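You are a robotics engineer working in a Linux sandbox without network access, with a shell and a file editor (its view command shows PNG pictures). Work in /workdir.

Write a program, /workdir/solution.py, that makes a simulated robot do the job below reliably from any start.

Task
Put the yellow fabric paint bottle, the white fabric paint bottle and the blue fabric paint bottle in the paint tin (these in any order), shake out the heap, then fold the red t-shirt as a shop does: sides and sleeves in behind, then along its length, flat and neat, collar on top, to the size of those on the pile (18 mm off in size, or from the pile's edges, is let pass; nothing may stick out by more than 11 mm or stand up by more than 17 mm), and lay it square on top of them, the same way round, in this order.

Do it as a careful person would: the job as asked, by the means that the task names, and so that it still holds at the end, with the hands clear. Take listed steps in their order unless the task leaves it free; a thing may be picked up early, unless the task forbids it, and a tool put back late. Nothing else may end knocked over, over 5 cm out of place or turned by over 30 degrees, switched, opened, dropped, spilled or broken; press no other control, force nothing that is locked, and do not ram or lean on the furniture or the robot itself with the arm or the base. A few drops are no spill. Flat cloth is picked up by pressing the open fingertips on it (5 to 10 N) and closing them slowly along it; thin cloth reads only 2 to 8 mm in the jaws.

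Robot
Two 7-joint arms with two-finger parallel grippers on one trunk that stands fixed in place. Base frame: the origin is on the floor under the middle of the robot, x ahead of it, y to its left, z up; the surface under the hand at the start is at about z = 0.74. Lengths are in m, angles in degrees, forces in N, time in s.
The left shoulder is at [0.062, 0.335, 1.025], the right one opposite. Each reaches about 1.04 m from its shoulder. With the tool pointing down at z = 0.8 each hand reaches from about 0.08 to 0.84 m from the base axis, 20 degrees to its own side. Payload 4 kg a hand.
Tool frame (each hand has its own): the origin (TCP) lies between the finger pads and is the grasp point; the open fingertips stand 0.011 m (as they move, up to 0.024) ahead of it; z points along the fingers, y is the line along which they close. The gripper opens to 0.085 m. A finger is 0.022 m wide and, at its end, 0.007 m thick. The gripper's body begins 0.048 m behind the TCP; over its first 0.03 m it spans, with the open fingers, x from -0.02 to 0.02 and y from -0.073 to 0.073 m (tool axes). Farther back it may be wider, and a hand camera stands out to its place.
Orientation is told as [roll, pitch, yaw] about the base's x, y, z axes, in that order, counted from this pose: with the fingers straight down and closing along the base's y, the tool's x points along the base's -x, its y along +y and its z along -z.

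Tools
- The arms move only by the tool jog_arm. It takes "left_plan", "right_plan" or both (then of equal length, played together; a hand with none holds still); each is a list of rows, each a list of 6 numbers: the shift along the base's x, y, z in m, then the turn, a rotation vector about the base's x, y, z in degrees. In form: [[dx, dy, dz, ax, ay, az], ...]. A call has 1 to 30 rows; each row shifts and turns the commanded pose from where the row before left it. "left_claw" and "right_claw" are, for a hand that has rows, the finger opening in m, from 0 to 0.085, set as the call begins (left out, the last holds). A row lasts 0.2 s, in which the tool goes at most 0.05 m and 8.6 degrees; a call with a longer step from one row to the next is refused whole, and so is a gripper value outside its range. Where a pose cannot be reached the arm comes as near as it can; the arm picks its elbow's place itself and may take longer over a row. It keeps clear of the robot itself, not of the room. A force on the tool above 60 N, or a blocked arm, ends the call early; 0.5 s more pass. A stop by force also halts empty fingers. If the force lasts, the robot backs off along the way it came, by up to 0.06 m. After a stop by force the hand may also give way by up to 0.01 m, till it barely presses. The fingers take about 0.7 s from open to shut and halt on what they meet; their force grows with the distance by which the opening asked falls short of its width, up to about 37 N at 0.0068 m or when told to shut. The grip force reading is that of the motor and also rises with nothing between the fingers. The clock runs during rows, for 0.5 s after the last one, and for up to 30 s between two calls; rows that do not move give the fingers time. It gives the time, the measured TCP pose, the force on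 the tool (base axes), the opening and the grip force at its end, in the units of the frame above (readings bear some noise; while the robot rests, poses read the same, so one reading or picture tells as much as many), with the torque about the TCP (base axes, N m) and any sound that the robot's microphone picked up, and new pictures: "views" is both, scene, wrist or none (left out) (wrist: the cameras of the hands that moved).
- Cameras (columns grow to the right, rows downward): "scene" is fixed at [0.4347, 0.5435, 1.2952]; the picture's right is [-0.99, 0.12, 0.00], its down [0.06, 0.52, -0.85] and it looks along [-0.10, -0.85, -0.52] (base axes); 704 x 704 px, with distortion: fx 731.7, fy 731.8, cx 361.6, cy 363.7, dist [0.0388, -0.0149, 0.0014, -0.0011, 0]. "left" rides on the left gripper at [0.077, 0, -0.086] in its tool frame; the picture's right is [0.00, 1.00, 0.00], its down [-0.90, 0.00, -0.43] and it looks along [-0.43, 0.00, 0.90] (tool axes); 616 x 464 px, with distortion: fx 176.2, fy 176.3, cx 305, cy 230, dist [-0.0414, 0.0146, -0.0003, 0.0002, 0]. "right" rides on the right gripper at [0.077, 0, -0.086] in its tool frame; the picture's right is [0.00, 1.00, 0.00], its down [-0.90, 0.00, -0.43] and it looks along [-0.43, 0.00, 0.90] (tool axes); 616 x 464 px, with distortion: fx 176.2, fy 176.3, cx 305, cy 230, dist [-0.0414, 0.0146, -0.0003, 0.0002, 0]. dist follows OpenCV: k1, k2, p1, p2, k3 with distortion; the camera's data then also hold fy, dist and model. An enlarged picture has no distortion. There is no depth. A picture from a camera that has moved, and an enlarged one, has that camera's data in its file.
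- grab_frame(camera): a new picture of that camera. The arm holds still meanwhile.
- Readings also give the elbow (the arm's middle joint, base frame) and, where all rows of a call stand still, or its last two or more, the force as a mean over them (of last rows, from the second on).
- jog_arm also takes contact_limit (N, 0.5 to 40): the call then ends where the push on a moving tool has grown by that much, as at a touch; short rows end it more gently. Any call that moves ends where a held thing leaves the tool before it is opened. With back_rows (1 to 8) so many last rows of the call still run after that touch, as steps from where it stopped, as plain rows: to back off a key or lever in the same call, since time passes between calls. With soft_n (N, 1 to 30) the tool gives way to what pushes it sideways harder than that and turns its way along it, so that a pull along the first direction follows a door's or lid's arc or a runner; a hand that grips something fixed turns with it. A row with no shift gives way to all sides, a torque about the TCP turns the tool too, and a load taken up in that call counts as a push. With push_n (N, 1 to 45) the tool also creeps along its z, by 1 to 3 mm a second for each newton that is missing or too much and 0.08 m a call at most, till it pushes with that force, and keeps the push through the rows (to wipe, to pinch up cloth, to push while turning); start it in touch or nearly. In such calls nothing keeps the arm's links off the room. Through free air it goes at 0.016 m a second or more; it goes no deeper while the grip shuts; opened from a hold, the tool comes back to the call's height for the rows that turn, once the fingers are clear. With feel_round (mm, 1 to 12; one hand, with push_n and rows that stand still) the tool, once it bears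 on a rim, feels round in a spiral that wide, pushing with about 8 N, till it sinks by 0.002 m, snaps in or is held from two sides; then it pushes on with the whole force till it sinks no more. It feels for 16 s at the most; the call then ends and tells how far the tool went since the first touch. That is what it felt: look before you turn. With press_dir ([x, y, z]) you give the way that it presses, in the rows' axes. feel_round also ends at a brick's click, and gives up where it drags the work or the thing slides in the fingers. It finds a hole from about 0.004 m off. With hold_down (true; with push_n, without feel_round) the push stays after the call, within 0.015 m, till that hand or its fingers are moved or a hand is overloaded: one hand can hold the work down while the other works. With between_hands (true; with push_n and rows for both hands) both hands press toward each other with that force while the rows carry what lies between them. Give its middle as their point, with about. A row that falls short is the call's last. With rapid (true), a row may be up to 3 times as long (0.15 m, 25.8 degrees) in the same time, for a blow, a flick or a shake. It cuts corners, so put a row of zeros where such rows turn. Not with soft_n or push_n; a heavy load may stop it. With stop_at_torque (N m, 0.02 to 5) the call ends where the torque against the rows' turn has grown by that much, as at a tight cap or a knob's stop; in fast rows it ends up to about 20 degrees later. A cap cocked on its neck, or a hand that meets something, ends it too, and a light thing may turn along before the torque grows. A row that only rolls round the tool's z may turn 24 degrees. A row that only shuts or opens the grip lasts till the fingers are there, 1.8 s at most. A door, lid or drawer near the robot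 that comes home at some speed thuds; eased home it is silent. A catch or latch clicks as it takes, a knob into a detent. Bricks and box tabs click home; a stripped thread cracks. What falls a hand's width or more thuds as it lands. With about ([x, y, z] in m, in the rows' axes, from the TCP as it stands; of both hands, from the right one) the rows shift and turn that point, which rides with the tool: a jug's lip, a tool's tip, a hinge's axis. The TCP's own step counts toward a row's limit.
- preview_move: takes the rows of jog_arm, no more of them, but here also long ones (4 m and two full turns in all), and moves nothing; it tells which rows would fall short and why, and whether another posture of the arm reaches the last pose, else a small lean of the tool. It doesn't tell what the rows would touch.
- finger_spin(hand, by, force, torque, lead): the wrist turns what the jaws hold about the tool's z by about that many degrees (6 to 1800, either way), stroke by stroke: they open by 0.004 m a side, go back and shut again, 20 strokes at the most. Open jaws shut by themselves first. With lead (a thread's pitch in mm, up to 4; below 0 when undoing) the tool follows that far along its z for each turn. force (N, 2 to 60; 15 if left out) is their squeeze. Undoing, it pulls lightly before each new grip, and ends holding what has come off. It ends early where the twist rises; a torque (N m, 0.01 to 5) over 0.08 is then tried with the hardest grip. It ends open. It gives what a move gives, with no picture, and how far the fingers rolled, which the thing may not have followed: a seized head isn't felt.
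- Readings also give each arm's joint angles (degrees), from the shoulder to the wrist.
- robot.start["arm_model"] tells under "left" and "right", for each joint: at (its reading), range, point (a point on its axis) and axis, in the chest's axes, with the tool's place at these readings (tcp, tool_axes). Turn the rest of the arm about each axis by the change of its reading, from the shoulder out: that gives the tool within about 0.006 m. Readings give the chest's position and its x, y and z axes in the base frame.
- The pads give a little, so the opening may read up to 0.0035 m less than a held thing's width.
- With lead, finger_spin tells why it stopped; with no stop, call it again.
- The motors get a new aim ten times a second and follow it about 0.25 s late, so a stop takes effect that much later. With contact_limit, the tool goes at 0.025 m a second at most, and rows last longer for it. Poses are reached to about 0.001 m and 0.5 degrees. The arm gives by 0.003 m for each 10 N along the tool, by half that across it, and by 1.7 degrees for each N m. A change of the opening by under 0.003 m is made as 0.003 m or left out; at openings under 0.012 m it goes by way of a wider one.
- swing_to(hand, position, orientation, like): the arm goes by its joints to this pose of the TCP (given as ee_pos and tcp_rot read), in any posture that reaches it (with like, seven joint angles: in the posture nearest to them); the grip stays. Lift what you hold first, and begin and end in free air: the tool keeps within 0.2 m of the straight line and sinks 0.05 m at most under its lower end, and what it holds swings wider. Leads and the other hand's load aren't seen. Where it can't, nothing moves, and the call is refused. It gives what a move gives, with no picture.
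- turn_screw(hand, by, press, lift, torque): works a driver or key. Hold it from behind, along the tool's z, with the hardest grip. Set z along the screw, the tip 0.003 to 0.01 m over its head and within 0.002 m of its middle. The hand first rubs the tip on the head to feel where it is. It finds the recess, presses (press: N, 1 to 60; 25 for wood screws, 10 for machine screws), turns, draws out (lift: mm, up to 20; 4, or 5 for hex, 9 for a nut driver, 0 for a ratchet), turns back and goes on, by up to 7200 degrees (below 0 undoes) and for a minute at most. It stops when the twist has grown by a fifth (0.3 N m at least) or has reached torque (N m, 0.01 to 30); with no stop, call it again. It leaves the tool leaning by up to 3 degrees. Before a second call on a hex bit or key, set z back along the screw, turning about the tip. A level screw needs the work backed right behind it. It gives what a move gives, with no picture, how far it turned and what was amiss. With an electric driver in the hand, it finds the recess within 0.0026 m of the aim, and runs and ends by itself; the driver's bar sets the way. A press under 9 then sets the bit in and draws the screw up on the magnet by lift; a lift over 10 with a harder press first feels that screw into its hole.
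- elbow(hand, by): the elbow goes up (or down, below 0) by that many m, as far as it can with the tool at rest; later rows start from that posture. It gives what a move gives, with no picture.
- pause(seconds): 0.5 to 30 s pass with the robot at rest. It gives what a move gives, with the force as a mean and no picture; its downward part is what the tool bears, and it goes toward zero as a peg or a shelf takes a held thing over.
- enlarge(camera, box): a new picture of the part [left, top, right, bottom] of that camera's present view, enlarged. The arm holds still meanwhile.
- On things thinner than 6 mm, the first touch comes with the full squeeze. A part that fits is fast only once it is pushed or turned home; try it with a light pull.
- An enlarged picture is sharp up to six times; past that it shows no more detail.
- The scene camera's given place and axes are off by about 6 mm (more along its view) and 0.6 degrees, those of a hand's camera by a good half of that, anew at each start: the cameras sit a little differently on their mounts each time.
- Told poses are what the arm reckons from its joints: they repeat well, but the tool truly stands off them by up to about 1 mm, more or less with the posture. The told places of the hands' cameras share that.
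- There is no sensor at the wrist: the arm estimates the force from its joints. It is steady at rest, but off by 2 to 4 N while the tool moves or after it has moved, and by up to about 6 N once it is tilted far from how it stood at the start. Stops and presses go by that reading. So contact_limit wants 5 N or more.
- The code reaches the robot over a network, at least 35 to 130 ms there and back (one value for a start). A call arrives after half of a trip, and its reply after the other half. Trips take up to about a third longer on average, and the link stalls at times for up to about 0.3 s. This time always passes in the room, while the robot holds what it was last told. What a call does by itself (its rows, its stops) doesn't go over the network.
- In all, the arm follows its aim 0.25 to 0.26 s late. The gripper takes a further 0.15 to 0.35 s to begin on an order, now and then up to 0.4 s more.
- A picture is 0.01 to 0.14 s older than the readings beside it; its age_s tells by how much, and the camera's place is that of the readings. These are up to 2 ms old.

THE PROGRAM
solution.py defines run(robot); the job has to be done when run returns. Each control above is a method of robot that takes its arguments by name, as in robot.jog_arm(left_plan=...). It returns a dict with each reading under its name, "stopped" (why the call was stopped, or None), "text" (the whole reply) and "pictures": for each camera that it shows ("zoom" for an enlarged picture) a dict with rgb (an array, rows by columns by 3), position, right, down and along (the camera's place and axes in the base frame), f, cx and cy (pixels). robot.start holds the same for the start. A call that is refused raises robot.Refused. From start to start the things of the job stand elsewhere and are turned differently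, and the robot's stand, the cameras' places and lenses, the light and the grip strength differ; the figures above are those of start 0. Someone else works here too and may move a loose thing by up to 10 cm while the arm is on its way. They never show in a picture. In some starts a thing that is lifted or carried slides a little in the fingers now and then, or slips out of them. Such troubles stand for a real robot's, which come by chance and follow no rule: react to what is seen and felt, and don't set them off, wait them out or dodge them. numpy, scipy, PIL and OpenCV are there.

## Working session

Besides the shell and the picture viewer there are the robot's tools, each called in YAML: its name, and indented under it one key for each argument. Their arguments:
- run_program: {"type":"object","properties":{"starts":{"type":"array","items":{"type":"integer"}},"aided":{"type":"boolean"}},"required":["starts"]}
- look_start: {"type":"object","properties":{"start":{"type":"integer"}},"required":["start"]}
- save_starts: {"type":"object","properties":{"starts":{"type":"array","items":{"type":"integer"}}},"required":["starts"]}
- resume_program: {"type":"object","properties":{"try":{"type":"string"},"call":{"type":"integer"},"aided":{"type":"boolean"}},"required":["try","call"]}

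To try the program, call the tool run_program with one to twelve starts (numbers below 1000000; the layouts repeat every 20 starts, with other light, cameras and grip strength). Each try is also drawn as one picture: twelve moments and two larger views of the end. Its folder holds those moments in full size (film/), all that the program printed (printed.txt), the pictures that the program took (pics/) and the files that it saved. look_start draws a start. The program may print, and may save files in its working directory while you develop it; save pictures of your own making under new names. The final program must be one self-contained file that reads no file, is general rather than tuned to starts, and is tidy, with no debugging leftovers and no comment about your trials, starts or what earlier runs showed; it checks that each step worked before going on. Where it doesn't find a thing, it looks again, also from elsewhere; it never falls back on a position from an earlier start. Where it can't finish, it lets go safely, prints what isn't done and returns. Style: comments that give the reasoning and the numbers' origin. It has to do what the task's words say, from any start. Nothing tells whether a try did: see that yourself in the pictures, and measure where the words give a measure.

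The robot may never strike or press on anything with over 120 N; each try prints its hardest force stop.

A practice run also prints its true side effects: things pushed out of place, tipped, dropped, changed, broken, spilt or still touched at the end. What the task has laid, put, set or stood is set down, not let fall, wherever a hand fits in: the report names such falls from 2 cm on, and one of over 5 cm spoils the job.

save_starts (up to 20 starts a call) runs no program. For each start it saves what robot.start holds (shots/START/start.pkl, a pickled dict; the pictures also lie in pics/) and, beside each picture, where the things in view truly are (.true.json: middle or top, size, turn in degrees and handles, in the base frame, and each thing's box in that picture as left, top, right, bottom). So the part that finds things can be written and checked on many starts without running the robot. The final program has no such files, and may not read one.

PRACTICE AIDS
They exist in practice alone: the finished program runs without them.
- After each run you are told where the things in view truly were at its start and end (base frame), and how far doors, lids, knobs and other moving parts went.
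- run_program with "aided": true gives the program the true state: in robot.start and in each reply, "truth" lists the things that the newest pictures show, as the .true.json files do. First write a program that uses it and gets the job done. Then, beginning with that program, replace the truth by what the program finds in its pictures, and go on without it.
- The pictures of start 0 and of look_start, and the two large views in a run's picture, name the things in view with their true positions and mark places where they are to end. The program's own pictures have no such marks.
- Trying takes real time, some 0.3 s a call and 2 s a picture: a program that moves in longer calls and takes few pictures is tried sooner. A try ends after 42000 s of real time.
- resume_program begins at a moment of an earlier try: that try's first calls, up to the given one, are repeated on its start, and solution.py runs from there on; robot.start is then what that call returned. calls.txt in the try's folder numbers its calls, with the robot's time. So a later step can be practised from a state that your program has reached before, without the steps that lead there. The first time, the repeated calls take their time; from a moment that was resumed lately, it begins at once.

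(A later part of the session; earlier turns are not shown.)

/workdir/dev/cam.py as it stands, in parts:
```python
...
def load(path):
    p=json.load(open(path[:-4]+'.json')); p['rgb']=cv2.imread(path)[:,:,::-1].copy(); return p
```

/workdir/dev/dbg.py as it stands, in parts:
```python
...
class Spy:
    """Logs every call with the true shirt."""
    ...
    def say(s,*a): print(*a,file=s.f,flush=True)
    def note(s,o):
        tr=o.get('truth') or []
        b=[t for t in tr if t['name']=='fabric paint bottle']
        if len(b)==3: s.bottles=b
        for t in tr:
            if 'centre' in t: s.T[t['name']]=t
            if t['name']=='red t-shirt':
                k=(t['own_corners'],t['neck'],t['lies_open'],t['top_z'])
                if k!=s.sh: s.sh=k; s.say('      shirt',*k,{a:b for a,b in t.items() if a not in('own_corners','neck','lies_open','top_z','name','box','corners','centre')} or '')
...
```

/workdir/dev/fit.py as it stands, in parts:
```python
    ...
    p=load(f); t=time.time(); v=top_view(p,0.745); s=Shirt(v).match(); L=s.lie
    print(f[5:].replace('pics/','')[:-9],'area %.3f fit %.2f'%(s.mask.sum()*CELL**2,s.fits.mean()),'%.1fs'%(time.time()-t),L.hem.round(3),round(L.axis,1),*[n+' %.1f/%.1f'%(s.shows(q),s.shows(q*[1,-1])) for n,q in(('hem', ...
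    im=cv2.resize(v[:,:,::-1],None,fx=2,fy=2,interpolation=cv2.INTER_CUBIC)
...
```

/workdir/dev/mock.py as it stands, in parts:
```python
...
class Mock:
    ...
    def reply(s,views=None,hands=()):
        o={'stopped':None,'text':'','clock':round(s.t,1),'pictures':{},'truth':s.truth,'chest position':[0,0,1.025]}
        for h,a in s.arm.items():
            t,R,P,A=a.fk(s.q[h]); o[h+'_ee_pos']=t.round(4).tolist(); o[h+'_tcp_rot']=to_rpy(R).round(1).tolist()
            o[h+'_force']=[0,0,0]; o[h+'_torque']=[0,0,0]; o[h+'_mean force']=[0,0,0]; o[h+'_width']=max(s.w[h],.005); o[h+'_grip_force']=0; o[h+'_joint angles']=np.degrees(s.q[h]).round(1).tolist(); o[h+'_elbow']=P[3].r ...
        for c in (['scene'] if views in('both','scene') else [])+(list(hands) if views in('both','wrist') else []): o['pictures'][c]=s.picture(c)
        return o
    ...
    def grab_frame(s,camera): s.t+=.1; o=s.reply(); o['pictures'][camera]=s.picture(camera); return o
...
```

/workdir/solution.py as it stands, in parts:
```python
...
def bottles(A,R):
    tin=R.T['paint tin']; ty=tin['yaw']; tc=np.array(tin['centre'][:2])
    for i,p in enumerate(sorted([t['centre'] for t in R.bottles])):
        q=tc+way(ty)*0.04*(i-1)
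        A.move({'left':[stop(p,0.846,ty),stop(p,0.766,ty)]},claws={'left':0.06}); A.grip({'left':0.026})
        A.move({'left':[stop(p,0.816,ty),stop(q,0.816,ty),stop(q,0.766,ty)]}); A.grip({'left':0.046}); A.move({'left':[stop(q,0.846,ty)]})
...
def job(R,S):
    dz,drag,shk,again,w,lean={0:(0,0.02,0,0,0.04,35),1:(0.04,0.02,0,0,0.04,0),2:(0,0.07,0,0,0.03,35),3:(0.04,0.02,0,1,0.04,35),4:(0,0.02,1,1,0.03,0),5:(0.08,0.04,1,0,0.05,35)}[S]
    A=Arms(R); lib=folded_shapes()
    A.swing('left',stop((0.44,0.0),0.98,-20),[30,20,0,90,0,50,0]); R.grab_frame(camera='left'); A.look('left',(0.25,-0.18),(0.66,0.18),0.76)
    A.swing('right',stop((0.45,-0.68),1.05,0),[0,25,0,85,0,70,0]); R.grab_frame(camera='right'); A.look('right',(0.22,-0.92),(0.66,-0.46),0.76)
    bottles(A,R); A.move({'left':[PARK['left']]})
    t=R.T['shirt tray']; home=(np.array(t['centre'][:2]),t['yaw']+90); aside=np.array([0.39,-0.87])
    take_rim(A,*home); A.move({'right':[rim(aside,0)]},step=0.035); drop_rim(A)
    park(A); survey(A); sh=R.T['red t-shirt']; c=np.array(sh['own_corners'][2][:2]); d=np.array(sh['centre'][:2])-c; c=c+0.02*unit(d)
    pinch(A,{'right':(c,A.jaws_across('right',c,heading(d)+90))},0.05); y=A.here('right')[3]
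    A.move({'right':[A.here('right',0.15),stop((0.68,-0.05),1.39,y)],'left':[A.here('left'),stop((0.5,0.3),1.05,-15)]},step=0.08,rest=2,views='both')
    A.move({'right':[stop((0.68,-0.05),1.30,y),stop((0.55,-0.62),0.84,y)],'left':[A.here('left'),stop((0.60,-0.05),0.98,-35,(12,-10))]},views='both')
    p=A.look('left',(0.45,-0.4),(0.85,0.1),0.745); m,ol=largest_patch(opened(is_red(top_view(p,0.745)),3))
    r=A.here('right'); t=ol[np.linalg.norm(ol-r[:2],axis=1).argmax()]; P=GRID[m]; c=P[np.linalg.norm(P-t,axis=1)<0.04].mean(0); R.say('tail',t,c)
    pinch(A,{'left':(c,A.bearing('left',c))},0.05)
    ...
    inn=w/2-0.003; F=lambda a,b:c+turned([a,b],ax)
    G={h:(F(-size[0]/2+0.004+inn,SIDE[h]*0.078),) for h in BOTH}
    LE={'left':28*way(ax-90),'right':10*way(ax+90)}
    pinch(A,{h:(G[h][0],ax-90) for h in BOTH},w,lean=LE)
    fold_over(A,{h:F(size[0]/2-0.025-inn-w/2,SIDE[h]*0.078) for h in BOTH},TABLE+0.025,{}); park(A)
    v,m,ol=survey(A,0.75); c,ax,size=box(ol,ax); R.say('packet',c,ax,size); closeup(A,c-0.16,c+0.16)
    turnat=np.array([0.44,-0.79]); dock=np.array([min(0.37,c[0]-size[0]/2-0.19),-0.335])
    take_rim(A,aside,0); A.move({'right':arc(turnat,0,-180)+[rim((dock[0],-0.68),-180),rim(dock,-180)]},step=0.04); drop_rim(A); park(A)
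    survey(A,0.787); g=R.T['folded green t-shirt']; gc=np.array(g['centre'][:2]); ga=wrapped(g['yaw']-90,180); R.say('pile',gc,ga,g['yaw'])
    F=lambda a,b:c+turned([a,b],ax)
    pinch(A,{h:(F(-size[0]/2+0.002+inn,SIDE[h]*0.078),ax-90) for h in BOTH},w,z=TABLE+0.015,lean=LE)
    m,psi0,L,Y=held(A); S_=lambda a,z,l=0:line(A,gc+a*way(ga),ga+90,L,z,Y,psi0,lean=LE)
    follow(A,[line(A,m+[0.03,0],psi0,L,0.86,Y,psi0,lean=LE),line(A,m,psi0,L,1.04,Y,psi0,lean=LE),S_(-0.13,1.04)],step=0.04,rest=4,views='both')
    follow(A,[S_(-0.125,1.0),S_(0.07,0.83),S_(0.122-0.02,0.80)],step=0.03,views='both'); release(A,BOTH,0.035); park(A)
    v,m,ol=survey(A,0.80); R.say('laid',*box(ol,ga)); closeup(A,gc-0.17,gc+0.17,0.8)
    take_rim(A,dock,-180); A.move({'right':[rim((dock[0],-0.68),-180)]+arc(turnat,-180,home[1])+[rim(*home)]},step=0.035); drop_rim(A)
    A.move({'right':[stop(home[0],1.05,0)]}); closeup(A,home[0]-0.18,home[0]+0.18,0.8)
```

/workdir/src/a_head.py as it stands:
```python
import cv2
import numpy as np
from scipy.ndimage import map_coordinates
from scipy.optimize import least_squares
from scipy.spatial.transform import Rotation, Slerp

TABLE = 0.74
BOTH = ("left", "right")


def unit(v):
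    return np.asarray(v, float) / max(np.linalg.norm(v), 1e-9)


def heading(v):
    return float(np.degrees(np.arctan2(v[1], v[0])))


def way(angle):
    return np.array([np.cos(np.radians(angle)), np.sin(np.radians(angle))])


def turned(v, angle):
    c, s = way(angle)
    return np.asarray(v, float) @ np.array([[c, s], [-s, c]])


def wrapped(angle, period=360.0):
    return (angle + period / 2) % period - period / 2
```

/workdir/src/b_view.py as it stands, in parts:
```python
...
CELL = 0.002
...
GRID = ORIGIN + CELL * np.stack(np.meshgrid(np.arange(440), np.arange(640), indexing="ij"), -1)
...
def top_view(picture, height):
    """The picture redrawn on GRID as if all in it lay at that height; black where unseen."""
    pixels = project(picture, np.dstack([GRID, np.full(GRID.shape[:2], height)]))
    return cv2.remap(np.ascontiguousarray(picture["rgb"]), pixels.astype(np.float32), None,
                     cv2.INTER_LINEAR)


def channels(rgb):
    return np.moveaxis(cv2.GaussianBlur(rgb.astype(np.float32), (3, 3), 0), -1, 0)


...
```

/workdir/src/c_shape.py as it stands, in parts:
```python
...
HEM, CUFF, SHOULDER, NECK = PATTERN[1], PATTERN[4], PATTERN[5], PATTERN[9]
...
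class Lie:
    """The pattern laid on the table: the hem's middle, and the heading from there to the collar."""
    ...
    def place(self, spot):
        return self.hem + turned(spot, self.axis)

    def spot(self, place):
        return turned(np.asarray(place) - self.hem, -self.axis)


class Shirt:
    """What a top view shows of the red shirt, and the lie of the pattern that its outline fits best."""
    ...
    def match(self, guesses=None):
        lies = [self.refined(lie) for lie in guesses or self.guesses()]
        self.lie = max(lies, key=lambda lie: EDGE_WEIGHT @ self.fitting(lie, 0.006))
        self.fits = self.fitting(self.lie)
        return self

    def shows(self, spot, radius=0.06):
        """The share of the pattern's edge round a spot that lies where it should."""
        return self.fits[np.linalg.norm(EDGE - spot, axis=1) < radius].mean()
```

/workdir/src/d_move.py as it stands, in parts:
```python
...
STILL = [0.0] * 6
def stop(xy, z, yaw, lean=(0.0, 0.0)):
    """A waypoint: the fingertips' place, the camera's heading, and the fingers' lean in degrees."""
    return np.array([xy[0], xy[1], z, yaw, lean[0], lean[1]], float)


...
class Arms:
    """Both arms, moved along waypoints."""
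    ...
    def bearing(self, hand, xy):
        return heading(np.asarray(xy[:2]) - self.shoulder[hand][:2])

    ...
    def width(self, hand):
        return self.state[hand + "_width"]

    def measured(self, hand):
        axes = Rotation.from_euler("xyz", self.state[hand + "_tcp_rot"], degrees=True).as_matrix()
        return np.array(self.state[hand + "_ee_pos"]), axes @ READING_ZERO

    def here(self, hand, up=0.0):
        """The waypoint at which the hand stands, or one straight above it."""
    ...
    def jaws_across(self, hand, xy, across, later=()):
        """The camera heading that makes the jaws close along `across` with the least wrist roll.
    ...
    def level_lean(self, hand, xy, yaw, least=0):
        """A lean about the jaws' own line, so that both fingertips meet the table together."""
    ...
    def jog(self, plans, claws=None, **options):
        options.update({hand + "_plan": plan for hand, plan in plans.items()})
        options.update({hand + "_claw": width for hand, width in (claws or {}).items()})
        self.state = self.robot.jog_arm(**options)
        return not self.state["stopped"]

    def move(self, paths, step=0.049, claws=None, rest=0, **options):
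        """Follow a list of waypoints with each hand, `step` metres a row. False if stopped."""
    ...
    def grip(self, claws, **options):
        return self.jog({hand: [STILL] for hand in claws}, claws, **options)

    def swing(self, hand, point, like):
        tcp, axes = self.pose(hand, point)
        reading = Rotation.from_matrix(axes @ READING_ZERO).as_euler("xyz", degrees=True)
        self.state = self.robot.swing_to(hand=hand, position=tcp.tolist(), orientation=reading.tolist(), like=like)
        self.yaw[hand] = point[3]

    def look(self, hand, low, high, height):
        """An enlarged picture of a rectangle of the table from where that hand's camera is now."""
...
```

View /workdir/v/a.jpg

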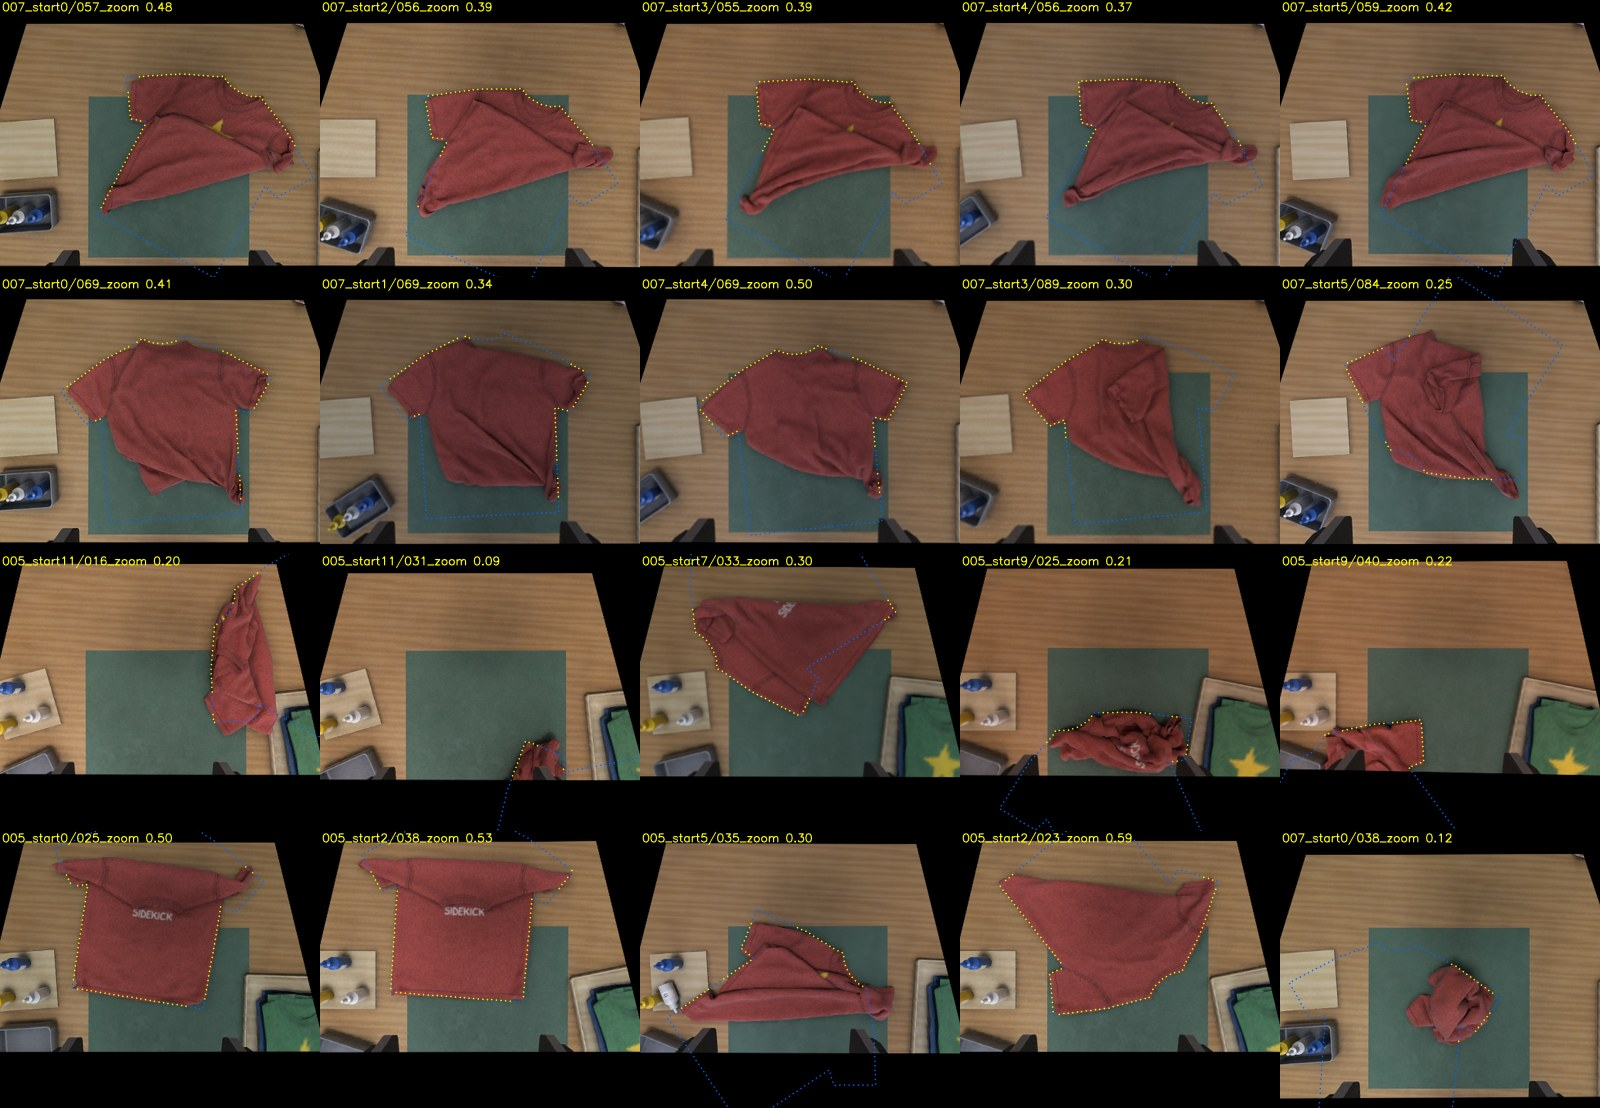

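```bash
cd /workdir; cat > dev/w4.py <<'E'
PARK={'left':stop((0.50,0.20),1.0,-15),'right':stop((0.52,-0.33),1.15,0,(5,0))}
POSTURE={'left':[20,22,0,84,0,75,0],'right':[0,17,0,63,0,95,0]}
SIDE={'left':1,'right':-1}
WORK=Lie((0.32,-0.365),2)
V={}
class Slipped(Exception): pass
def is_yellow(rgb):
    r,g,b=channels(rgb); return (g>1.7*b+5)&(g>0.62*r)
def is_print(rgb):
    r,g,b=channels(rgb); return (g>0.62*r)
def park(A,claw=0.085):
    l=A.here('left'); l[2]=max(l[2],0.9); r=A.here('right'); r[2]=max(r[2],0.9)
    A.move({'left':[l,PARK['left']],'right':[r,PARK['right']]},step=0.09,claws={h:claw for h in BOTH},rest=1)
    for h in BOTH:
        q=A.state[h+'_joint angles']
        if abs(q[2])>35 or q[5]<10: A.swing(h,PARK[h],POSTURE[h]); A.robot.say('reset',q,A.state[h+'_joint angles'])
def survey(A,z=0.745): return Shirt(top_view(A.look('right',(0.25,-0.72),(0.86,0.0),z),z))
def closeup(A,low,high,z=0.75): A.look('right',low,high,z); A.robot.grab_frame(camera='scene')
def pinch(A,G,w,z=TABLE,lean={}):
    P={}
    for h,(c,y) in G.items():
        l=lean[h] if h in lean else A.level_lean(h,c,y)
        z0=z+0.004+0.011*np.sin(np.radians(np.linalg.norm(l)))
        P[h]=[stop(c,z+0.12,y,l),stop(c,z0+0.05,y,l),stop(c,z0,y,l)]
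    A.move(P,claws={h:w for h in G})
    A.jog({h:[STILL]*3 for h in G},push_n=7)
    A.grip({h:0 for h in G},push_n=7,views='wrist')
    if min(A.width(h) for h in G)<0.0008: raise Slipped()
def release(A,hands,w=0.04):
    A.grip({h:w for h in hands},views='wrist')
    P={}
    for h in hands:
        q=A.here(h); q[:3]-=0.04*A.measured(h)[1][:,2]; q[2]+=0.02; P[h]=[q,q+[0,0,0.04,0,0,0]]
    A.move(P)
def go(A,P,**kw):
    if not A.move(P,**kw): raise Slipped()
def shake(A,hands,a=0.06):
    if not A.jog({h:[[0,0,-a,0,0,0],STILL,[0,0,a,0,0,0],STILL,STILL] for h in hands},rapid=True): raise Slipped()
def rim(c,a): return stop(np.array(c)+0.133*way(a+90),0.747,a)
def take_rim(A,c,a):
    q=rim(c,a); A.move({'right':[q+[0,0,0.10,0,0,0],q+[0,0,0.015,0,0,0]]},claws={'right':0.022},step=0.049); A.move({'right':[q]},contact_limit=8); A.grip({'right':0})
def drop_rim(A):
    A.grip({'right':0.022}); A.move({'right':[A.here('right',0.11)]})
def arc(c,a0,a1): return [rim(c,a) for a in np.linspace(a0,a1,19)]
class Hold:
    def __init__(s,A,span=None):
        s.A=A; s.first={h:A.here(h) for h in BOTH}; d=s.first['left']-s.first['right']
        s.middle,s.line=(s.first['left']+s.first['right'])[:2]/2,heading(d); s.span=span or np.linalg.norm(d[:3])
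    def at(s,mid,z,line,lean={}):
        return {h:stop(mid+SIDE[h]*s.span/2*way(line),z,s.first[h][3]+wrapped(line-s.line),lean.get(h,(0,0))) for h in BOTH}
    def follow(s,*stops,**kw): go(s.A,{h:[q[h] for q in stops] for h in BOTH},**kw)
def lay(A,end,line,toward,length,span=None,drag=0.05,lean=30,shk=1):
    """toward: +1 the hands travel away from the robot"""
    H=Hold(A,span); d=toward*way(line-90); top=end-d*(length+drag); L={h:-d*lean for h in BOTH}
    H.follow(H.at(H.middle,0.88,H.line),H.at((H.middle+top)/2,TABLE+0.75*length+0.08,(H.line+line)/2),H.at(top,TABLE+length+0.08,line),step=0.07,rest=2,views='both')
    for _ in range(shk): shake(A,BOTH)
    A.robot.grab_frame(camera='scene')
    H.follow(H.at(top+d*0.01,TABLE+length,line),H.at(end-d*(length-0.05),TABLE+length-0.04,line),H.at(end-d*0.04,TABLE+0.05,line,L),H.at(end,TABLE+0.014,line,L),views='both')
    release(A,BOTH); park(A)
def tip(sh,near,direction,radius=0.1,depth=0.035):
    P=sh.points[np.linalg.norm(sh.points-near,axis=1)<radius]; P=P if len(P) else sh.points
    t=P[(P@direction).argmax()]; return sh.points[np.linalg.norm(sh.points-t,axis=1)<depth].mean(0)
def trail(A,R):
    y=A.here('right')[3]
    go(A,{'right':[A.here('right',0.15),stop((0.68,-0.05),1.39,y)],'left':[A.here('left'),stop((0.5,0.3),1.05,-15)]},step=0.08,rest=2)
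    shake(A,['right'],0.08)
    go(A,{'right':[stop((0.68,-0.05),1.30,y),stop((0.55,-0.62),0.84,y)],'left':[A.here('left'),stop((0.60,-0.05),0.98,-35,(12,-10))]})
    sh=Shirt(top_view(A.look('left',(0.45,-0.45),(0.85,0.1),0.745),0.745)); r=A.here('right')
    t=sh.outline[np.linalg.norm(sh.outline-r[:2],axis=1).argmax()]; c=tip(sh,t,unit(t-r[:2]),0.05,0.04)
    span=np.linalg.norm(np.r_[c,TABLE]-r[:3]); R.say('tail',t,c,span); return c,span
def diagonal(A,R,c,across,quick=False):
    for k in range(3):
        if c is not None: pinch(A,{'right':(c,A.jaws_across('right',c,across))},0.05)
        c,span=trail(A,R)
        if quick:
            sh=R.T['red t-shirt']; c=np.array(sh['own_corners'][3][:2]); c+=0.02*unit(np.array(sh['centre'][:2])-c)
            pinch(A,{'left':(c,A.bearing('left',c))},0.05); lay(A,np.array([0.68,-0.37]),90,1,0.34,0.48,0.06,0); return
        if span>0.43 or k==2: break
        A.move({'right':[A.here('right',-0.06)],'left':[PARK['left']]}); release(A,['right'],0.06); across=0
    pinch(A,{'left':(c,A.bearing('left',c))},0.05)
    span=min(Hold(A).span,0.52); lay(A,np.array([0.37,-0.20])-span/2*way(108),108,-1,0.33,span,0.04,0)
def face_up(sh):
    q=sh.lie.spot(GRID); mid=(abs(q[...,1])<0.07)&(sh.field<-0.012)
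    text=(is_print(sh.view)&~is_yellow(sh.view)&mid&(abs(q[...,0]-0.235)<0.03)).sum(); star=(is_yellow(sh.view)&mid&(abs(q[...,0]-0.33)<0.06)).sum()
    return text>60 or (star>8 and sh.shows(NECK)>0.7),text,star
def describe(sh): return 'area %.3f fit %.2f'%(sh.mask.sum()*CELL**2,sh.fits.mean()),sh.lie.hem.round(3),round(sh.lie.axis,1),*[n+' %.1f/%.1f'%(sh.shows(q),sh.shows(q*[1,-1])) for n,q in(('hem',HEM),('cuff',CUFF),('sh',SHOULDER),('neck',NECK))]
def unfold(A,R):
    hems=0
    for n in range(7):
        sh=survey(A).match(); L=sh.lie; up,*cnt=face_up(sh); R.say('STATE',*describe(sh),up,cnt)
        area=sh.mask.sum()*CELL**2; body=area>0.1 and min(sh.shows(HEM*[1,s],0.12) for s in(1,-1))>0.5; yoke=area>0.075 and sh.shows(NECK,0.09)>0.75
        sg=1 if up else -1
        if V.get('quick'): sg=-1
        good=sg*np.cos(np.radians(L.axis))<0
        if hems: closeup(A,(0.52,-0.66),(0.82,-0.07)); closeup(A,(0.28,-0.56),(0.5,-0.17))
        if hems and body and good and (sh.fits.mean()>0.8 or hems>=V.get('hems',1)): return sh
        try:
            if body and good:
                R.say('OP hem'); ins=V.get('hin',0.012)
                P={}
                for h in BOTH:
                    s=-sg*SIDE[h]; t=tip(sh,L.place(HEM*[1,s]),turned([-1,s],L.axis),0.06,0.004); P[h]=t+turned([ins+0.002,-s*0.016],L.axis)
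                pinch(A,{h:(P[h],A.jaws_across(h,P[h],L.axis)) for h in BOTH},V.get('hw',0.04))
                lay(A,WORK.place([0.02,0]),WORK.axis+90,-1,0.45,None,V.get('drag',0.05),V.get('hlean',30),V.get('shk',1)); hems+=1
            elif yoke and good:
                R.say('OP cuffs'); P={h:tip(sh,L.place(CUFF*[1,-sg*SIDE[h]]),turned([0.3,-sg*SIDE[h]],L.axis),0.15) for h in BOTH}
                pinch(A,{'left':(P['left'],A.bearing('left',P['left'])),'right':(P['right'],A.bearing('right',P['right']))},0.045)
                lay(A,np.array([0.68,-0.37]),90,1,0.34,None,0.06,0)
            elif yoke or body:
                R.say('OP right cuff'); c=tip(sh,L.place(CUFF*[1,sg]),turned([0.3,sg],L.axis),0.15); diagonal(A,R,c,L.axis)
            else:
                m=sh.points.mean(0); d=np.linalg.norm(sh.outline-m,axis=1); t=sh.outline[d.argmax()]; R.say('OP heap',m,t,d.max())
                if V.get('quick'):
                    s=R.T['red t-shirt']; c=np.array(s['own_corners'][2][:2]); d=np.array(s['centre'][:2])-c; diagonal(A,R,c+0.02*unit(d),heading(d)+90,True)
                elif V.get('top') and n==0:
                    A.move({'right':[stop(m,0.95,0),stop(m,0.80,0)]},claws={'right':0.085}); A.grip({'right':0}); diagonal(A,R,None,0)
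                else: diagonal(A,R,tip(sh,t,unit(t-m),0.05,0.04),heading(t-m)+90)
        except Slipped:
            R.say('SLIPPED'); release(A,BOTH,0.06); park(A)
def fold_over(A,T,z,lean,rise=0.42):
    P={}
    for h in T:
        a=A.here(h); d=T[h]-a[:2]; n=np.linalg.norm(d); l=lean.get(h,a[4:])
        P[h]=[stop(a[:2]+0.15*d,TABLE+0.012+0.2*n,a[3],a[4:]),stop(a[:2]+d/2,TABLE+0.012+rise*n,a[3],(l+a[4:])/2),stop(a[:2]+0.85*d,z+0.18*n,a[3],l),stop(T[h],z,a[3],l)]
    A.move(P,step=0.035,views='both'); release(A,list(T),0.03)
def refit(A,R,L,tag):
    sh=survey(A).match([L]); q=sh.lie.spot(sh.outline)
    R.say(tag,*describe(sh),'edges',[[round(f(q[abs(q[:,0]-v)<0.01,1],default=0),3) for v in(0.03,0.12,0.22,0.32,0.40)] for f in(max,min)]); return sh
def side_fold(A,R,sh,sg):
    L=sh.lie; w=V.get('w',0.04); ins=V.get('ins',0.012); across=L.axis+90; c=0.105+w/4; back=V.get('lean',35)*sg*way(across)
    t=L.spot(tip(sh,L.place(CUFF*[1,sg]),turned([0,sg],L.axis),0.08,0.004)); cuff=np.array([min(t[0],0.35)-0.012,t[1]-sg*(ins+0.006)])
    def hemspot(sh):
        t=L.spot(tip(sh,L.place(HEM*[1,sg]),turned([-1,sg],L.axis),0.12,0.004)); return t+[V.get('hv',0.02),-sg*ins]
    mirror=lambda q:L.place([q[0],2*sg*c-q[1]])
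    G=lambda h,q:(L.place(q),A.jaws_across(h,L.place(q),across))
    hem=hemspot(sh); mode=V.get('fold','two')
    if mode=='two':
        if sg<0:
            hem=hem+[-0.002,0.006]; p=L.place(hem); y=L.axis-57
            pinch(A,{'left':(p,y),'right':G('right',cuff)},w); fold_over(A,{'left':mirror(hem),'right':mirror(cuff)},TABLE+0.016,{'right':back,'left':28*way(-75)})
        else:
            pinch(A,{'left':G('left',cuff),'right':G('right',hem)},w); fold_over(A,{'right':mirror(hem),'left':mirror(cuff)},TABLE+0.016,{'right':back,'left':np.zeros(2)})
    elif mode=='cuff':
        pinch(A,{'right':G('right',cuff)},w); fold_over(A,{'right':mirror(cuff)},TABLE+0.016,{'right':back}); park(A)
        sh=refit(A,R,L,'HALF'); L=sh.lie; q=hemspot(sh)
        pinch(A,{'right':G('right',q)},w); fold_over(A,{'right':mirror(np.array([0.018,sg*(0.172-ins)]))},TABLE+0.016,{'right':back})
    else:
        pinch(A,{'right':G('right',hem)},w); fold_over(A,{'right':mirror(hem)},TABLE+0.016,{'right':back}); park(A)
        sh=refit(A,R,L,'HALF'); t=tip(sh,L.place(CUFF*[1,sg]),turned([0,sg],L.axis),0.1,0.004); q=L.spot(t)+[-0.012,-sg*(ins+0.006)]
        pinch(A,{'right':G('right',q)},w); fold_over(A,{'right':mirror(cuff)},TABLE+0.016,{'right':back})
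    park(A); return refit(A,R,L,'SIDE')
def box(ol,axis):
    (cx,cy),(a,b),t=cv2.minAreaRect(ol.astype(np.float32)); t2=axis+wrapped(t-axis,90); q=turned(ol,-t2); lo,hi=q.min(0),q.max(0)
    return turned((lo+hi)/2,t2),t2,hi-lo
def run(robot,S=None):
    S=int(os.getcwd().split('start')[-1]) if S is None else S
    R=Spy(robot); V.clear(); V.update(VARIANTS[S])
    try: job(R)
    except Exception: R.say(traceback.format_exc())
VARIANTS={0:dict(quick=1,fold='two'),1:dict(quick=1,fold='cuff',drag=0.02,hlean=0),5:dict(quick=1,fold='hem',shk=0,hin=0.006,hw=0.03,w=0.03,ins=0.007),
          6:dict(quick=1,fold='two',drag=0.08,shk=2,hlean=45,w=0.03,ins=0.01,hv=0.04),7:dict(top=1,only=1),2:dict(only=1)}
def job(R):
    A=Arms(R)
    A.swing('left',PARK['left'],POSTURE['left']); A.swing('right',stop((0.45,-0.68),1.05,0),[0,25,0,85,0,70,0]); R.grab_frame(camera='right')
    t=R.T['shirt tray']; home=(np.array(t['centre'][:2]),t['yaw']+90); aside=np.array([0.39,-0.87])
    tin=R.T['paint tin']; ty=tin['yaw']; tc=np.array(tin['centre'][:2]); R.grab_frame(camera='left')
    for i,p in enumerate(sorted([t['centre'] for t in R.bottles])):
        q=tc+way(ty)*0.04*(i-1)
        A.move({'left':[stop(p,0.846,ty),stop(p,0.766,ty)]},claws={'left':0.06}); A.grip({'left':0.026})
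        A.move({'left':[stop(p,0.816,ty),stop(q,0.816,ty),stop(q,0.766,ty)]}); A.grip({'left':0.046}); A.move({'left':[stop(q,0.846,ty)]})
    A.move({'left':[PARK['left']]})
    take_rim(A,*home); A.move({'right':[rim(aside,0)]},step=0.035); drop_rim(A); park(A)
    sh=unfold(A,R)
    if sh is None or V.get('only'): return
    sh=side_fold(A,R,sh,-1); sh=side_fold(A,R,sh,1); c,ax,size=box(sh.outline,sh.lie.axis); R.say('STRIP',c,ax,size); closeup(A,c-[0.26,0.15],c+[0.26,0.15])
    if abs(ax)>15 or size[1]>0.28: return
    w=V.get('w',0.04); ins=V.get('ins',0.012); F=lambda a,b:c+turned([a,b],ax); LE={'left':28*way(ax-90),'right':10*way(ax+90)}
    def edge(sh,u):
        q=turned(sh.outline-c,-ax); return q[abs(q[:,1]-u)<0.012,0].min()
    pinch(A,{h:(F(edge(sh,SIDE[h]*0.078)+ins+0.003,SIDE[h]*0.078),ax-90) for h in BOTH},w,lean=LE)
    fold_over(A,{h:F(size[0]/2-0.025-ins-w/2,SIDE[h]*0.078) for h in BOTH},TABLE+0.025,{}); park(A)
    sh=survey(A,0.75); c,ax,size=box(sh.outline,ax); R.say('PACKET',c,ax,size); closeup(A,c-0.16,c+0.16)
    if abs(ax)>15 or c[0]-size[0]/2<0.51: return
    turnat=np.array([0.44,-0.79]); dock=np.array([0.36,-0.345])
    take_rim(A,aside,0); A.move({'right':arc(turnat,0,-180)+[rim((dock[0],-0.68),-180),rim(dock,-180)]},step=0.04); drop_rim(A); park(A)
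    sh=survey(A,0.75); g=R.T['folded green t-shirt']; gc=np.array(g['centre'][:2]); ga=wrapped(g['yaw']-90,180); R.say('pile',gc,ga,g['yaw'])
    pinch(A,{h:(F(edge(sh,SIDE[h]*0.078)+ins+0.003,SIDE[h]*0.078),ax-90) for h in BOTH},w,z=TABLE+0.004,lean=LE)
    H=Hold(A); S_=lambda a,z:H.at(gc+a*way(ga),z,ga+90,LE)
    H.follow(H.at(H.middle+[0.03,0],0.86,H.line,LE),H.at(H.middle,1.04,H.line,LE),S_(-0.13,1.04),step=0.04,rest=4,views='both')
    H.follow(S_(-0.125,1.0),S_(0.07,0.83),S_(0.122-0.02,0.80),step=0.03,views='both'); release(A,BOTH,0.035); park(A)
    R.say('LAID',*box(survey(A,0.80).outline,ga)); closeup(A,gc-0.17,gc+0.17,0.8)
E
cat > mk.sh <<'E'
#!/bin/bash
cd /workdir; cat src/a_head.py src/b_view.py src/c_shape.py src/d_move.py dev/dbg.py "$@" > solution.py
E
chmod +x mk.sh; ./mk.sh dev/w4.py
cat > /tmp/t4.py <<'E'
import sys,os; sys.path[:0]=['/workdir','/workdir/dev']; os.chdir('/tmp')
from mock import *; import solution as so, cv2
from cam import load
def poly(P):
    m=np.zeros(so.GRID.shape[:2]+(3,),np.uint8); cv2.fillPoly(m,[np.round((np.array(P)-so.ORIGIN)[:,::-1]/so.CELL).astype(np.int32)],(150,50,50)); return m
tv=lambda f:so.top_view(load('/workdir/runs/'+f+'_zoom.png'),0.745)
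for S in map(int,sys.argv[1:]):
    open('log.txt','w')
    m=Mock(1); th={}
    for f in('1/pics/000_right','0/pics/000_left'):
        for t in json.load(open(f'/workdir/shots/{f}.true.json'))['things']: th[t['name'],'centre' in t,t['centre'][0] if 'bottle' in t['name'] else 0]=t
    m.truth=m.start['truth']=list(th.values())
    L=so.WORK; rect=lambda a,b:poly(L.place(np.array([[a,-.105],[b,-.105],[b,.105],[a,.105]])))
    T=poly(L.place(so.PATTERN)); C=poly(so.Lie((0.35,-0.37),0).place(np.minimum(so.PATTERN,[0.36,1]))); heap=tv('007_start0/pics/038'); tail=tv('007_start0/pics/045'); D=tv('007_start0/pics/057'); D2=tv('007_start2/pics/056')
    v=so.VARIANTS[S]
    seq=[heap,tail]+([] if v.get('quick') else [D,tail,D2])+[C,T]+([T] if v.get('fold')=='two' else [T,T,T])+[rect(0,.47),rect(.235,.47),rect(.235,.47),rect(.235,.47)]
    def view(*a):
        if len(seq)==2: th['folded green t-shirt',True,0].update(centre=[0.36,-0.345,0.777],yaw=90)
        return seq.pop(0)
    old=so.top_view; so.top_view=view; print('start',S); so.run(m,S); so.top_view=old
    os.system("grep -v '^[0-9]* [a-z]' log.txt | cut -c1-200")
E
python3 /tmp/t4.py 0 1 5 2 2>&1 | grep -v '^  #' | cut -c1-200
```

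```text
      shirt [[0.497, -0.43, 0.742], [0.468, -0.385, 0.742], [0.475, -0.252, 0.741], [0.548, -0.376, 0.745]] [0.492, -0.328, 0.798] 0.16 0.859 
STATE area 0.028 fit 0.12 [ 0.165 -0.181] -4.5 hem 0.0/0.0 cuff 0.0/0.5 sh 0.0/0.7 neck 0.0/0.0 False [np.int64(0), np.int64(0)]
OP heap [ 0.47612187 -0.3555083 ] [ 0.46  -0.236] 0.1205908334133786
tail [ 0.63  -0.154] [ 0.62647541 -0.17597268] 0.4615287112966969
STATE area 0.143 fit 0.68 [ 0.349 -0.368] -0.0 hem 1.0/1.0 cuff 0.8/0.8 sh 0.0/0.0 neck 0.0/0.0 False [np.int64(0), np.int64(0)]
OP hem
reset [-37.9, 37.7, -89.6, 61.7, -136.0, -107.6, 147.4] [-0.1, 16.8, 0.0, 63.3, -0.0, 95.0, 0.2]
STATE area 0.180 fit 0.99 [ 0.322 -0.363] 2.1 hem 1.0/1.0 cuff 1.0/1.0 sh 1.0/1.0 neck 1.0/1.0 False [np.int64(0), np.int64(0)]
SIDE area 0.180 fit 0.99 [ 0.322 -0.363] 2.1 hem 1.0/1.0 cuff 1.0/1.0 sh 1.0/1.0 neck 1.0/1.0 edges [[np.float64(0.174), np.float64(0.175), np.float64(0.177), np.float64(0.263), np.float64(0.213)], [n
reset [-23.2, 20.4, -37.9, 62.3, 13.6, 96.1, -10.4] [-0.1, 16.8, 0.0, 63.3, -0.0, 95.0, 0.2]
SIDE area 0.103 fit 0.14 [ 0.319 -0.364] 2.3 hem 0.0/0.0 cuff 0.0/0.0 sh 0.1/0.1 neck 0.1/0.1 edges [[np.float64(0.109), np.float64(0.108), np.float64(0.108), np.float64(0.107), np.float64(0.106)], [n
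STRIP [ 0.557 -0.355] 1.9525130987167358 [0.47701833 0.21626076]
PACKET [ 0.67449153 -0.35100029] 1.9414900541305542 [0.24192884 0.2162148 ]
pile [ 0.36  -0.345] 0.0 90
reset [22.6, 17.9, 35.5, 64.3, -11.3, 95.9, 9.4] [-0.1, 16.8, 0.0, 63.3, -0.0, 95.0, 0.2]
LAID [ 0.67449153 -0.35100029] 1.9414900541305542 [0.24192884 0.2162148 ]
start 0
  swing left [17. 22.  2. 84. -1. 75. -1.] 0.0
  swing right [-38.  30.   9.  61.  -4.  89.  45.] 0.0
!!#31 t=67.7 rows=17 err=0.003 v=142 clr=0.009 leftupper-post l[82, 54, 5, 83, 38, 44, -18] r[-101, 62, -65, 145, -55, -33, 29]
!!#32 t=69.5 rows=1 err=0.000 v=0 clr=0.009 leftupper-post l[82, 54, 5, 83, 38, 44, -18] r[-101, 62, -65, 145, -55, -33, 29]
!!#33 t=70.7 rows=3 err=0.001 v=161 clr=0.003 leftupper-post l[82, 45, 3, 81, 35, 55, -13] r[-117, 41, -78, 142, -112, -18, 77]
  swing right [-0. 17.  0. 63. -0. 95.  0.] 0.0
!!#36 t=80.6 rows=18 err=0.000 v=46 clr=-0.039 Lfore-Rupper l[80, 75, 13, 40, 5, 30, -29] r[-24, 65, 3, 48, -3, 67, 28]
!!#37 t=81.8 rows=3 err=0.000 v=0 clr=-0.004 Lfore-Rupper l[80, 75, 13, 40, 5, 30, -29] r[-24, 65, 3, 48, -3, 67, 28]
!!#38 t=83.6 rows=1 err=0.000 v=0 clr=-0.004 Lfore-Rupper l[80, 75, 13, 40, 5, 30, -29] r[-24, 65, 3, 48, -3, 67, 28]
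!!#39 t=86.6 rows=12 err=0.000 v=32 clr=-0.056 Lfore-Rupper l[67, 66, -3, 52, 0, 35, -13] r[28, 64, 21, 65, 16, 64, -23]
!!#40 t=88.4 rows=1 err=0.000 v=0 clr=-0.056 Lfore-Rupper l[67, 66, -3, 52, 0, 35, -13] r[28, 64, 21, 65, 16, 64, -23]
!!#41 t=89.6 rows=3 err=0.000 v=20 clr=-0.089 Lfore-Rupper l[67, 56, -4, 54, 0, 41, -13] r[30, 57, 22, 61, 17, 74, -20]
!!#42 t=92.0 rows=9 err=0.000 v=57 clr=-0.083 Lfore-Rupper l[22, 22, 9, 84, -3, 75, 2] r[10, 17, 16, 64, -5, 95, 4]
  swing right [-0. 17.  0. 63. -0. 95.  0.] 0.0
  swing right [-0. 17.  0. 63. -0. 95.  0.] 0.0
start 1
  swing left [17. 22.  2. 84. -1. 75. -1.] 0.0
  swing right [-38.  30.   9.  61.  -4.  89.  45.] 0.0
  swing right [-0. 17.  0. 63. -0. 95.  0.] 0.0
  swing right [-0. 17.  0. 63. -0. 95.  0.] 0.0
STATE area 0.028 fit 0.12 [ 0.165 -0.181] -4.5 hem 0.0/0.0 cuff 0.0/0.5 sh 0.0/0.7 neck 0.0/0.0 False [np.int64(0), np.int64(0)]
OP heap [ 0.47612187 -0.3555083 ] [ 0.46  -0.236] 0.1205908334133786
tail [ 0.63  -0.154] [ 0.62647541 -0.17597268] 0.4615287112966969
STATE area 0.143 fit 0.68 [ 0.349 -0.368] -0.0 hem 1.0/1.0 cuff 0.8/0.8 sh 0.0/0.0 neck 0.0/0.0 False [np.int64(0), np.int64(0)]
OP hem
STATE area 0.180 fit 0.99 [ 0.322 -0.363] 2.1 hem 1.0/1.0 cuff 1.0/1.0 sh 1.0/1.0 neck 1.0/1.0 False [np.int64(0), np.int64(0)]
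HALF area 0.180 fit 0.99 [ 0.322 -0.363] 2.1 hem 1.0/1.0 cuff 1.0/1.0 sh 1.0/1.0 neck 1.0/1.0 edges [[np.float64(0.174), np.float64(0.175), np.float64(0.177), np.float64(0.263), np.float64(0.213)], [n
reset [38.3, 23.7, 66.4, 64.8, -24.1, 99.5, 20.1] [-0.1, 16.8, 0.0, 63.3, -0.0, 95.0, 0.2]
SIDE area 0.180 fit 0.99 [ 0.322 -0.363] 2.1 hem 1.0/1.0 cuff 1.0/1.0 sh 1.0/1.0 neck 1.0/1.0 edges [[np.float64(0.174), np.float64(0.175), np.float64(0.177), np.float64(0.263), np.float64(0.213)], [n
HALF area 0.180 fit 0.99 [ 0.322 -0.363] 2.1 hem 1.0/1.0 cuff 1.0/1.0 sh 1.0/1.0 neck 1.0/1.0 edges [[np.float64(0.174), np.float64(0.175), np.float64(0.177), np.float64(0.263), np.float64(0.213)], [n
reset [-32.5, 25.2, -58.5, 61.9, 23.5, 98.5, -17.8] [-0.1, 16.8, 0.0, 63.3, -0.0, 95.0, 0.2]
SIDE area 0.103 fit 0.14 [ 0.319 -0.364] 2.3 hem 0.0/0.0 cuff 0.0/0.0 sh 0.1/0.1 neck 0.1/0.1 edges [[np.float64(0.109), np.float64(0.108), np.float64(0.108), np.float64(0.107), np.float64(0.106)], [n
STRIP [ 0.557 -0.355] 1.9525130987167358 [0.47701833 0.21626076]
PACKET [ 0.67449153 -0.35100029] 1.9414900541305542 [0.24192884 0.2162148 ]
pile [ 0.36  -0.345] 0.0 90
reset [22.6, 17.9, 35.5, 64.3, -11.3, 95.9, 9.4] [-0.1, 16.8, 0.0, 63.3, -0.0, 95.0, 0.2]
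LAID [ 0.67449153 -0.35100029] 1.9414900541305542 [0.24192884 0.2162148 ]

  swing right [-0. 17.  0. 63. -0. 95.  0.] 0.0
start 5
  swing left [17. 22.  2. 84. -1. 75. -1.] 0.0
  swing right [-38.  30.   9.  61.  -4.  89.  45.] 0.0
!!#30 t=66.1 rows=17 err=0.003 v=141 clr=0.008 leftupper-post l[82, 54, 5, 83, 37, 44, -18] r[-101, 62, -65, 145, -55, -33, 29]
!!#31 t=67.9 rows=1 err=0.000 v=0 clr=0.008 leftupper-post l[82, 54, 5, 83, 37, 44, -18] r[-101, 62, -65, 145, -55, -33, 29]
!!#32 t=69.1 rows=3 err=0.001 v=160 clr=0.002 leftupper-post l[82, 45, 3, 81, 35, 55, -13] r[-117, 41, -78, 142, -112, -18, 77]
  swing right [-0. 17.  0. 63. -0. 95.  0.] 0.0
  swing right [-0. 17.  0. 63. -0. 95.  0.] 0.0
  swing right [-0. 17.  0. 63. -0. 95.  0.] 0.0
STATE area 0.028 fit 0.12 [ 0.165 -0.181] -4.5 hem 0.0/0.0 cuff 0.0/0.5 sh 0.0/0.7 neck 0.0/0.0 False [np.int64(0), np.int64(0)]
OP heap [ 0.47612187 -0.3555083 ] [ 0.46  -0.236] 0.1205908334133786
tail [ 0.63  -0.154] [ 0.62647541 -0.17597268] 0.4615287112966969
STATE area 0.143 fit 0.68 [ 0.349 -0.368] -0.0 hem 1.0/1.0 cuff 0.8/0.8 sh 0.0/0.0 neck 0.0/0.0 False [np.int64(0), np.int64(0)]
OP hem
reset [-37.9, 37.7, -89.6, 61.7, -135.9, -107.6, 147.4] [-0.1, 16.8, 0.0, 63.3, -0.0, 95.0, 0.2]
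STATE area 0.180 fit 0.99 [ 0.322 -0.363] 2.1 hem 1.0/1.0 cuff 1.0/1.0 sh 1.0/1.0 neck 1.0/1.0 False [np.int64(0), np.int64(0)]
reset [36.3, 22.4, 61.5, 64.7, -21.7, 98.6, 18.1] [-0.1, 16.8, 0.0, 63.3, -0.0, 95.0, 0.2]
HALF area 0.180 fit 0.99 [ 0.322 -0.363] 2.1 hem 1.0/1.0 cuff 1.0/1.0 sh 1.0/1.0 neck 1.0/1.0 edges [[np.float64(0.174), np.float64(0.175), np.float64(0.177), np.float64(0.263), np.float64(0.213)], [n
SIDE area 0.180 fit 0.99 [ 0.322 -0.363] 2.1 hem 1.0/1.0 cuff 1.0/1.0 sh 1.0/1.0 neck 1.0/1.0 edges [[np.float64(0.174), np.float64(0.175), np.float64(0.177), np.float64(0.263), np.float64(0.213)], [n
reset [-22.0, 20.1, -35.8, 62.3, 12.6, 96.0, -9.7] [-0.1, 16.8, 0.0, 63.3, -0.0, 95.0, 0.2]
HALF area 0.180 fit 0.99 [ 0.322 -0.363] 2.1 hem 1.0/1.0 cuff 1.0/1.0 sh 1.0/1.0 neck 1.0/1.0 edges [[np.float64(0.174), np.float64(0.175), np.float64(0.177), np.float64(0.263), np.float64(0.213)], [n
SIDE area 0.103 fit 0.14 [ 0.319 -0.364] 2.3 hem 0.0/0.0 cuff 0.0/0.0 sh 0.1/0.1 neck 0.1/0.1 edges [[np.float64(0.109), np.float64(0.108), np.float64(0.108), np.float64(0.107), np.float64(0.106)], [n
STRIP [ 0.557 -0.355] 1.9525130987167358 [0.47701833 0.21626076]
PACKET [ 0.67449153 -0.35100029] 1.9414900541305542 [0.24192884 0.2162148 ]
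pile [ 0.36  -0.345] 0.0 90
LAID [ 0.67449153 -0.35100029] 1.9414900541305542 [0.24192884 0.2162148 ]
      shirt [[0.497, -0.43, 0.742], [0.468, -0.385, 0.742], [0.475, -0.252, 0.741], [0.548, -0.376, 0.745]] [0.492, -0.328, 0.798] 0.16 0.859 
STATE area 0.028 fit 0.12 [ 0.165 -0.181] -4.5 hem 0.0/0.0 cuff 0.0/0.5 sh 0.0/0.7 neck 0.0/0.0 False [np.int64(0), np.int64(0)]
OP heap [ 0.47612187 -0.3555083 ] [ 0.46  -0.236] 0.1205908334133786
tail [ 0.63  -0.154] [ 0.62647541 -0.17597268] 0.4615287112966969
STATE area 0.109 fit 0.48 [ 0.29  -0.315] -28.4 hem 0.4/0.0 cuff 0.5/0.0 sh 1.0/0.9 neck 1.0/1.0 True [np.int64(0), np.int64(204)]
OP right cuff
tail [ 0.63  -0.154] [ 0.62647541 -0.17597268] 0.4615287112966969
STATE area 0.098 fit 0.39 [ 0.247 -0.288] -24.4 hem 0.0/0.0 cuff 0.9/0.0 sh 1.0/0.8 neck 1.0/1.0 False [np.int64(0), np.int64(0)]
OP cuffs
STATE area 0.143 fit 0.68 [ 0.349 -0.368] -0.0 hem 1.0/1.0 cuff 0.8/0.8 sh 0.0/0.0 neck 0.0/0.0 False [np.int64(0), np.int64(0)]
OP hem
reset [-32.2, 25.1, -57.8, 61.9, 23.1, 98.4, -17.5] [-0.1, 16.8, 0.0, 63.3, -0.0, 95.0, 0.2]
STATE area 0.180 fit 0.99 [ 0.322 -0.363] 2.1 hem 1.0/1.0 cuff 1.0/1.0 sh 1.0/1.0 neck 1.0/1.0 False [np.int64(0), np.int64(0)]
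 r[-3, 36, 33, 128, -45, 27, -109]
start 2
  swing left [17. 22.  2. 84. -1. 75. -1.] 0.0
  swing right [-38.  30.   9.  61.  -4.  89.  45.] 0.0
!!#55 t=118.0 rows=17 err=0.004 v=122 clr=-0.004 leftupper-post l[84, 54, 10, 83, 33, 43, -15] r[-99, 59, -61, 145, -49, -29, 24]
!!#56 t=119.8 rows=1 err=0.000 v=0 clr=-0.004 leftupper-post l[84, 54, 10, 83, 33, 43, -15] r[-99, 59, -61, 145, -49, -29, 24]
!!#57 t=121.0 rows=3 err=0.001 v=109 clr=-0.011 leftupper-post l[85, 45, 7, 81, 31, 54, -10] r[-94, 20, -37, 142, -63, 16, 32]
!!#58 t=123.2 rows=8 err=0.000 v=115 clr=0.018 leftfore-post l[30, 22, 20, 84, -8, 75, 6] r[-32, 25, -58, 62, 23, 98, -18]
  swing right [-0. 17.  0. 63. -0. 95.  0.] 0.0
```

```bash
cd /workdir; python3 - <<'E'
s=open('dev/w4.py').read()
s=s.replace("V.get('hlean',30)","V.get('hlean',12)").replace("hlean=45","hlean=15")
s=s.replace("""y=L.axis-57
            pinch(A,{'left':(p,y),'right':G('right',cuff)},w); fold_over(A,{'left':mirror(hem),'right':mirror(cuff)},TABLE+0.016,{'right':back,'left':28*way(-75)})""",
"""y=A.bearing('left',p)
            pinch(A,{'left':(p,y),'right':G('right',cuff)},w,lean={'left':46*way(y)}); fold_over(A,{'left':mirror(hem),'right':mirror(cuff)},TABLE+0.016,{'right':back,'left':44*way(y)})""")
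s=s.replace("[[round(f(q[abs(q[:,0]-v)<0.01,1],default=0),3)","[[round(float(f(q[abs(q[:,0]-v)<0.01,1],default=0)),3)")
s=s.replace("q=A.here(h); q[:3]-=0.04*A.measured(h)[1][:,2]; q[2]+=0.02; P[h]=[q,q+[0,0,0.04,0,0,0]]","q=A.here(h); q[:3]-=0.03*A.measured(h)[1][:,2]; q[2]+=0.015; P[h]=[q]")
s=s.replace("""    l=A.here('left'); l[2]=max(l[2],0.9); r=A.here('right'); r[2]=max(r[2],0.9)
""","""    l=A.here('left'); r=A.here('right'); r[2]=max(r[2],0.92)
    l[:2]+=min(0.1,max(0,-0.22-l[1]))*unit([-0.2,1]); l[2]=max(l[2],0.87)
""")
open('dev/w4.py','w').write(s)
E
./mk.sh dev/w4.py; python3 /tmp/t4.py 0 1 2 2>&1 | grep -E '^(!!|start|Trace|.*Error)' | cut -c1-200
```

```text
start 0
!!#38 t=83.4 rows=12 err=0.000 v=33 clr=0.019 Lfore-Rupper l[68, 62, -3, 75, 4, 0, 0] r[21, 63, 4, 65, 32, 67, -33]
!!#39 t=85.2 rows=1 err=0.000 v=0 clr=0.019 Lfore-Rupper l[68, 62, -3, 75, 4, 0, 0] r[21, 63, 4, 65, 32, 67, -33]
!!#40 t=86.0 rows=1 err=0.000 v=28 clr=0.014 Lfore-Rupper l[67, 56, -3, 80, 4, 0, -1] r[22, 60, 4, 63, 31, 72, -31]
start 1
start 2
```

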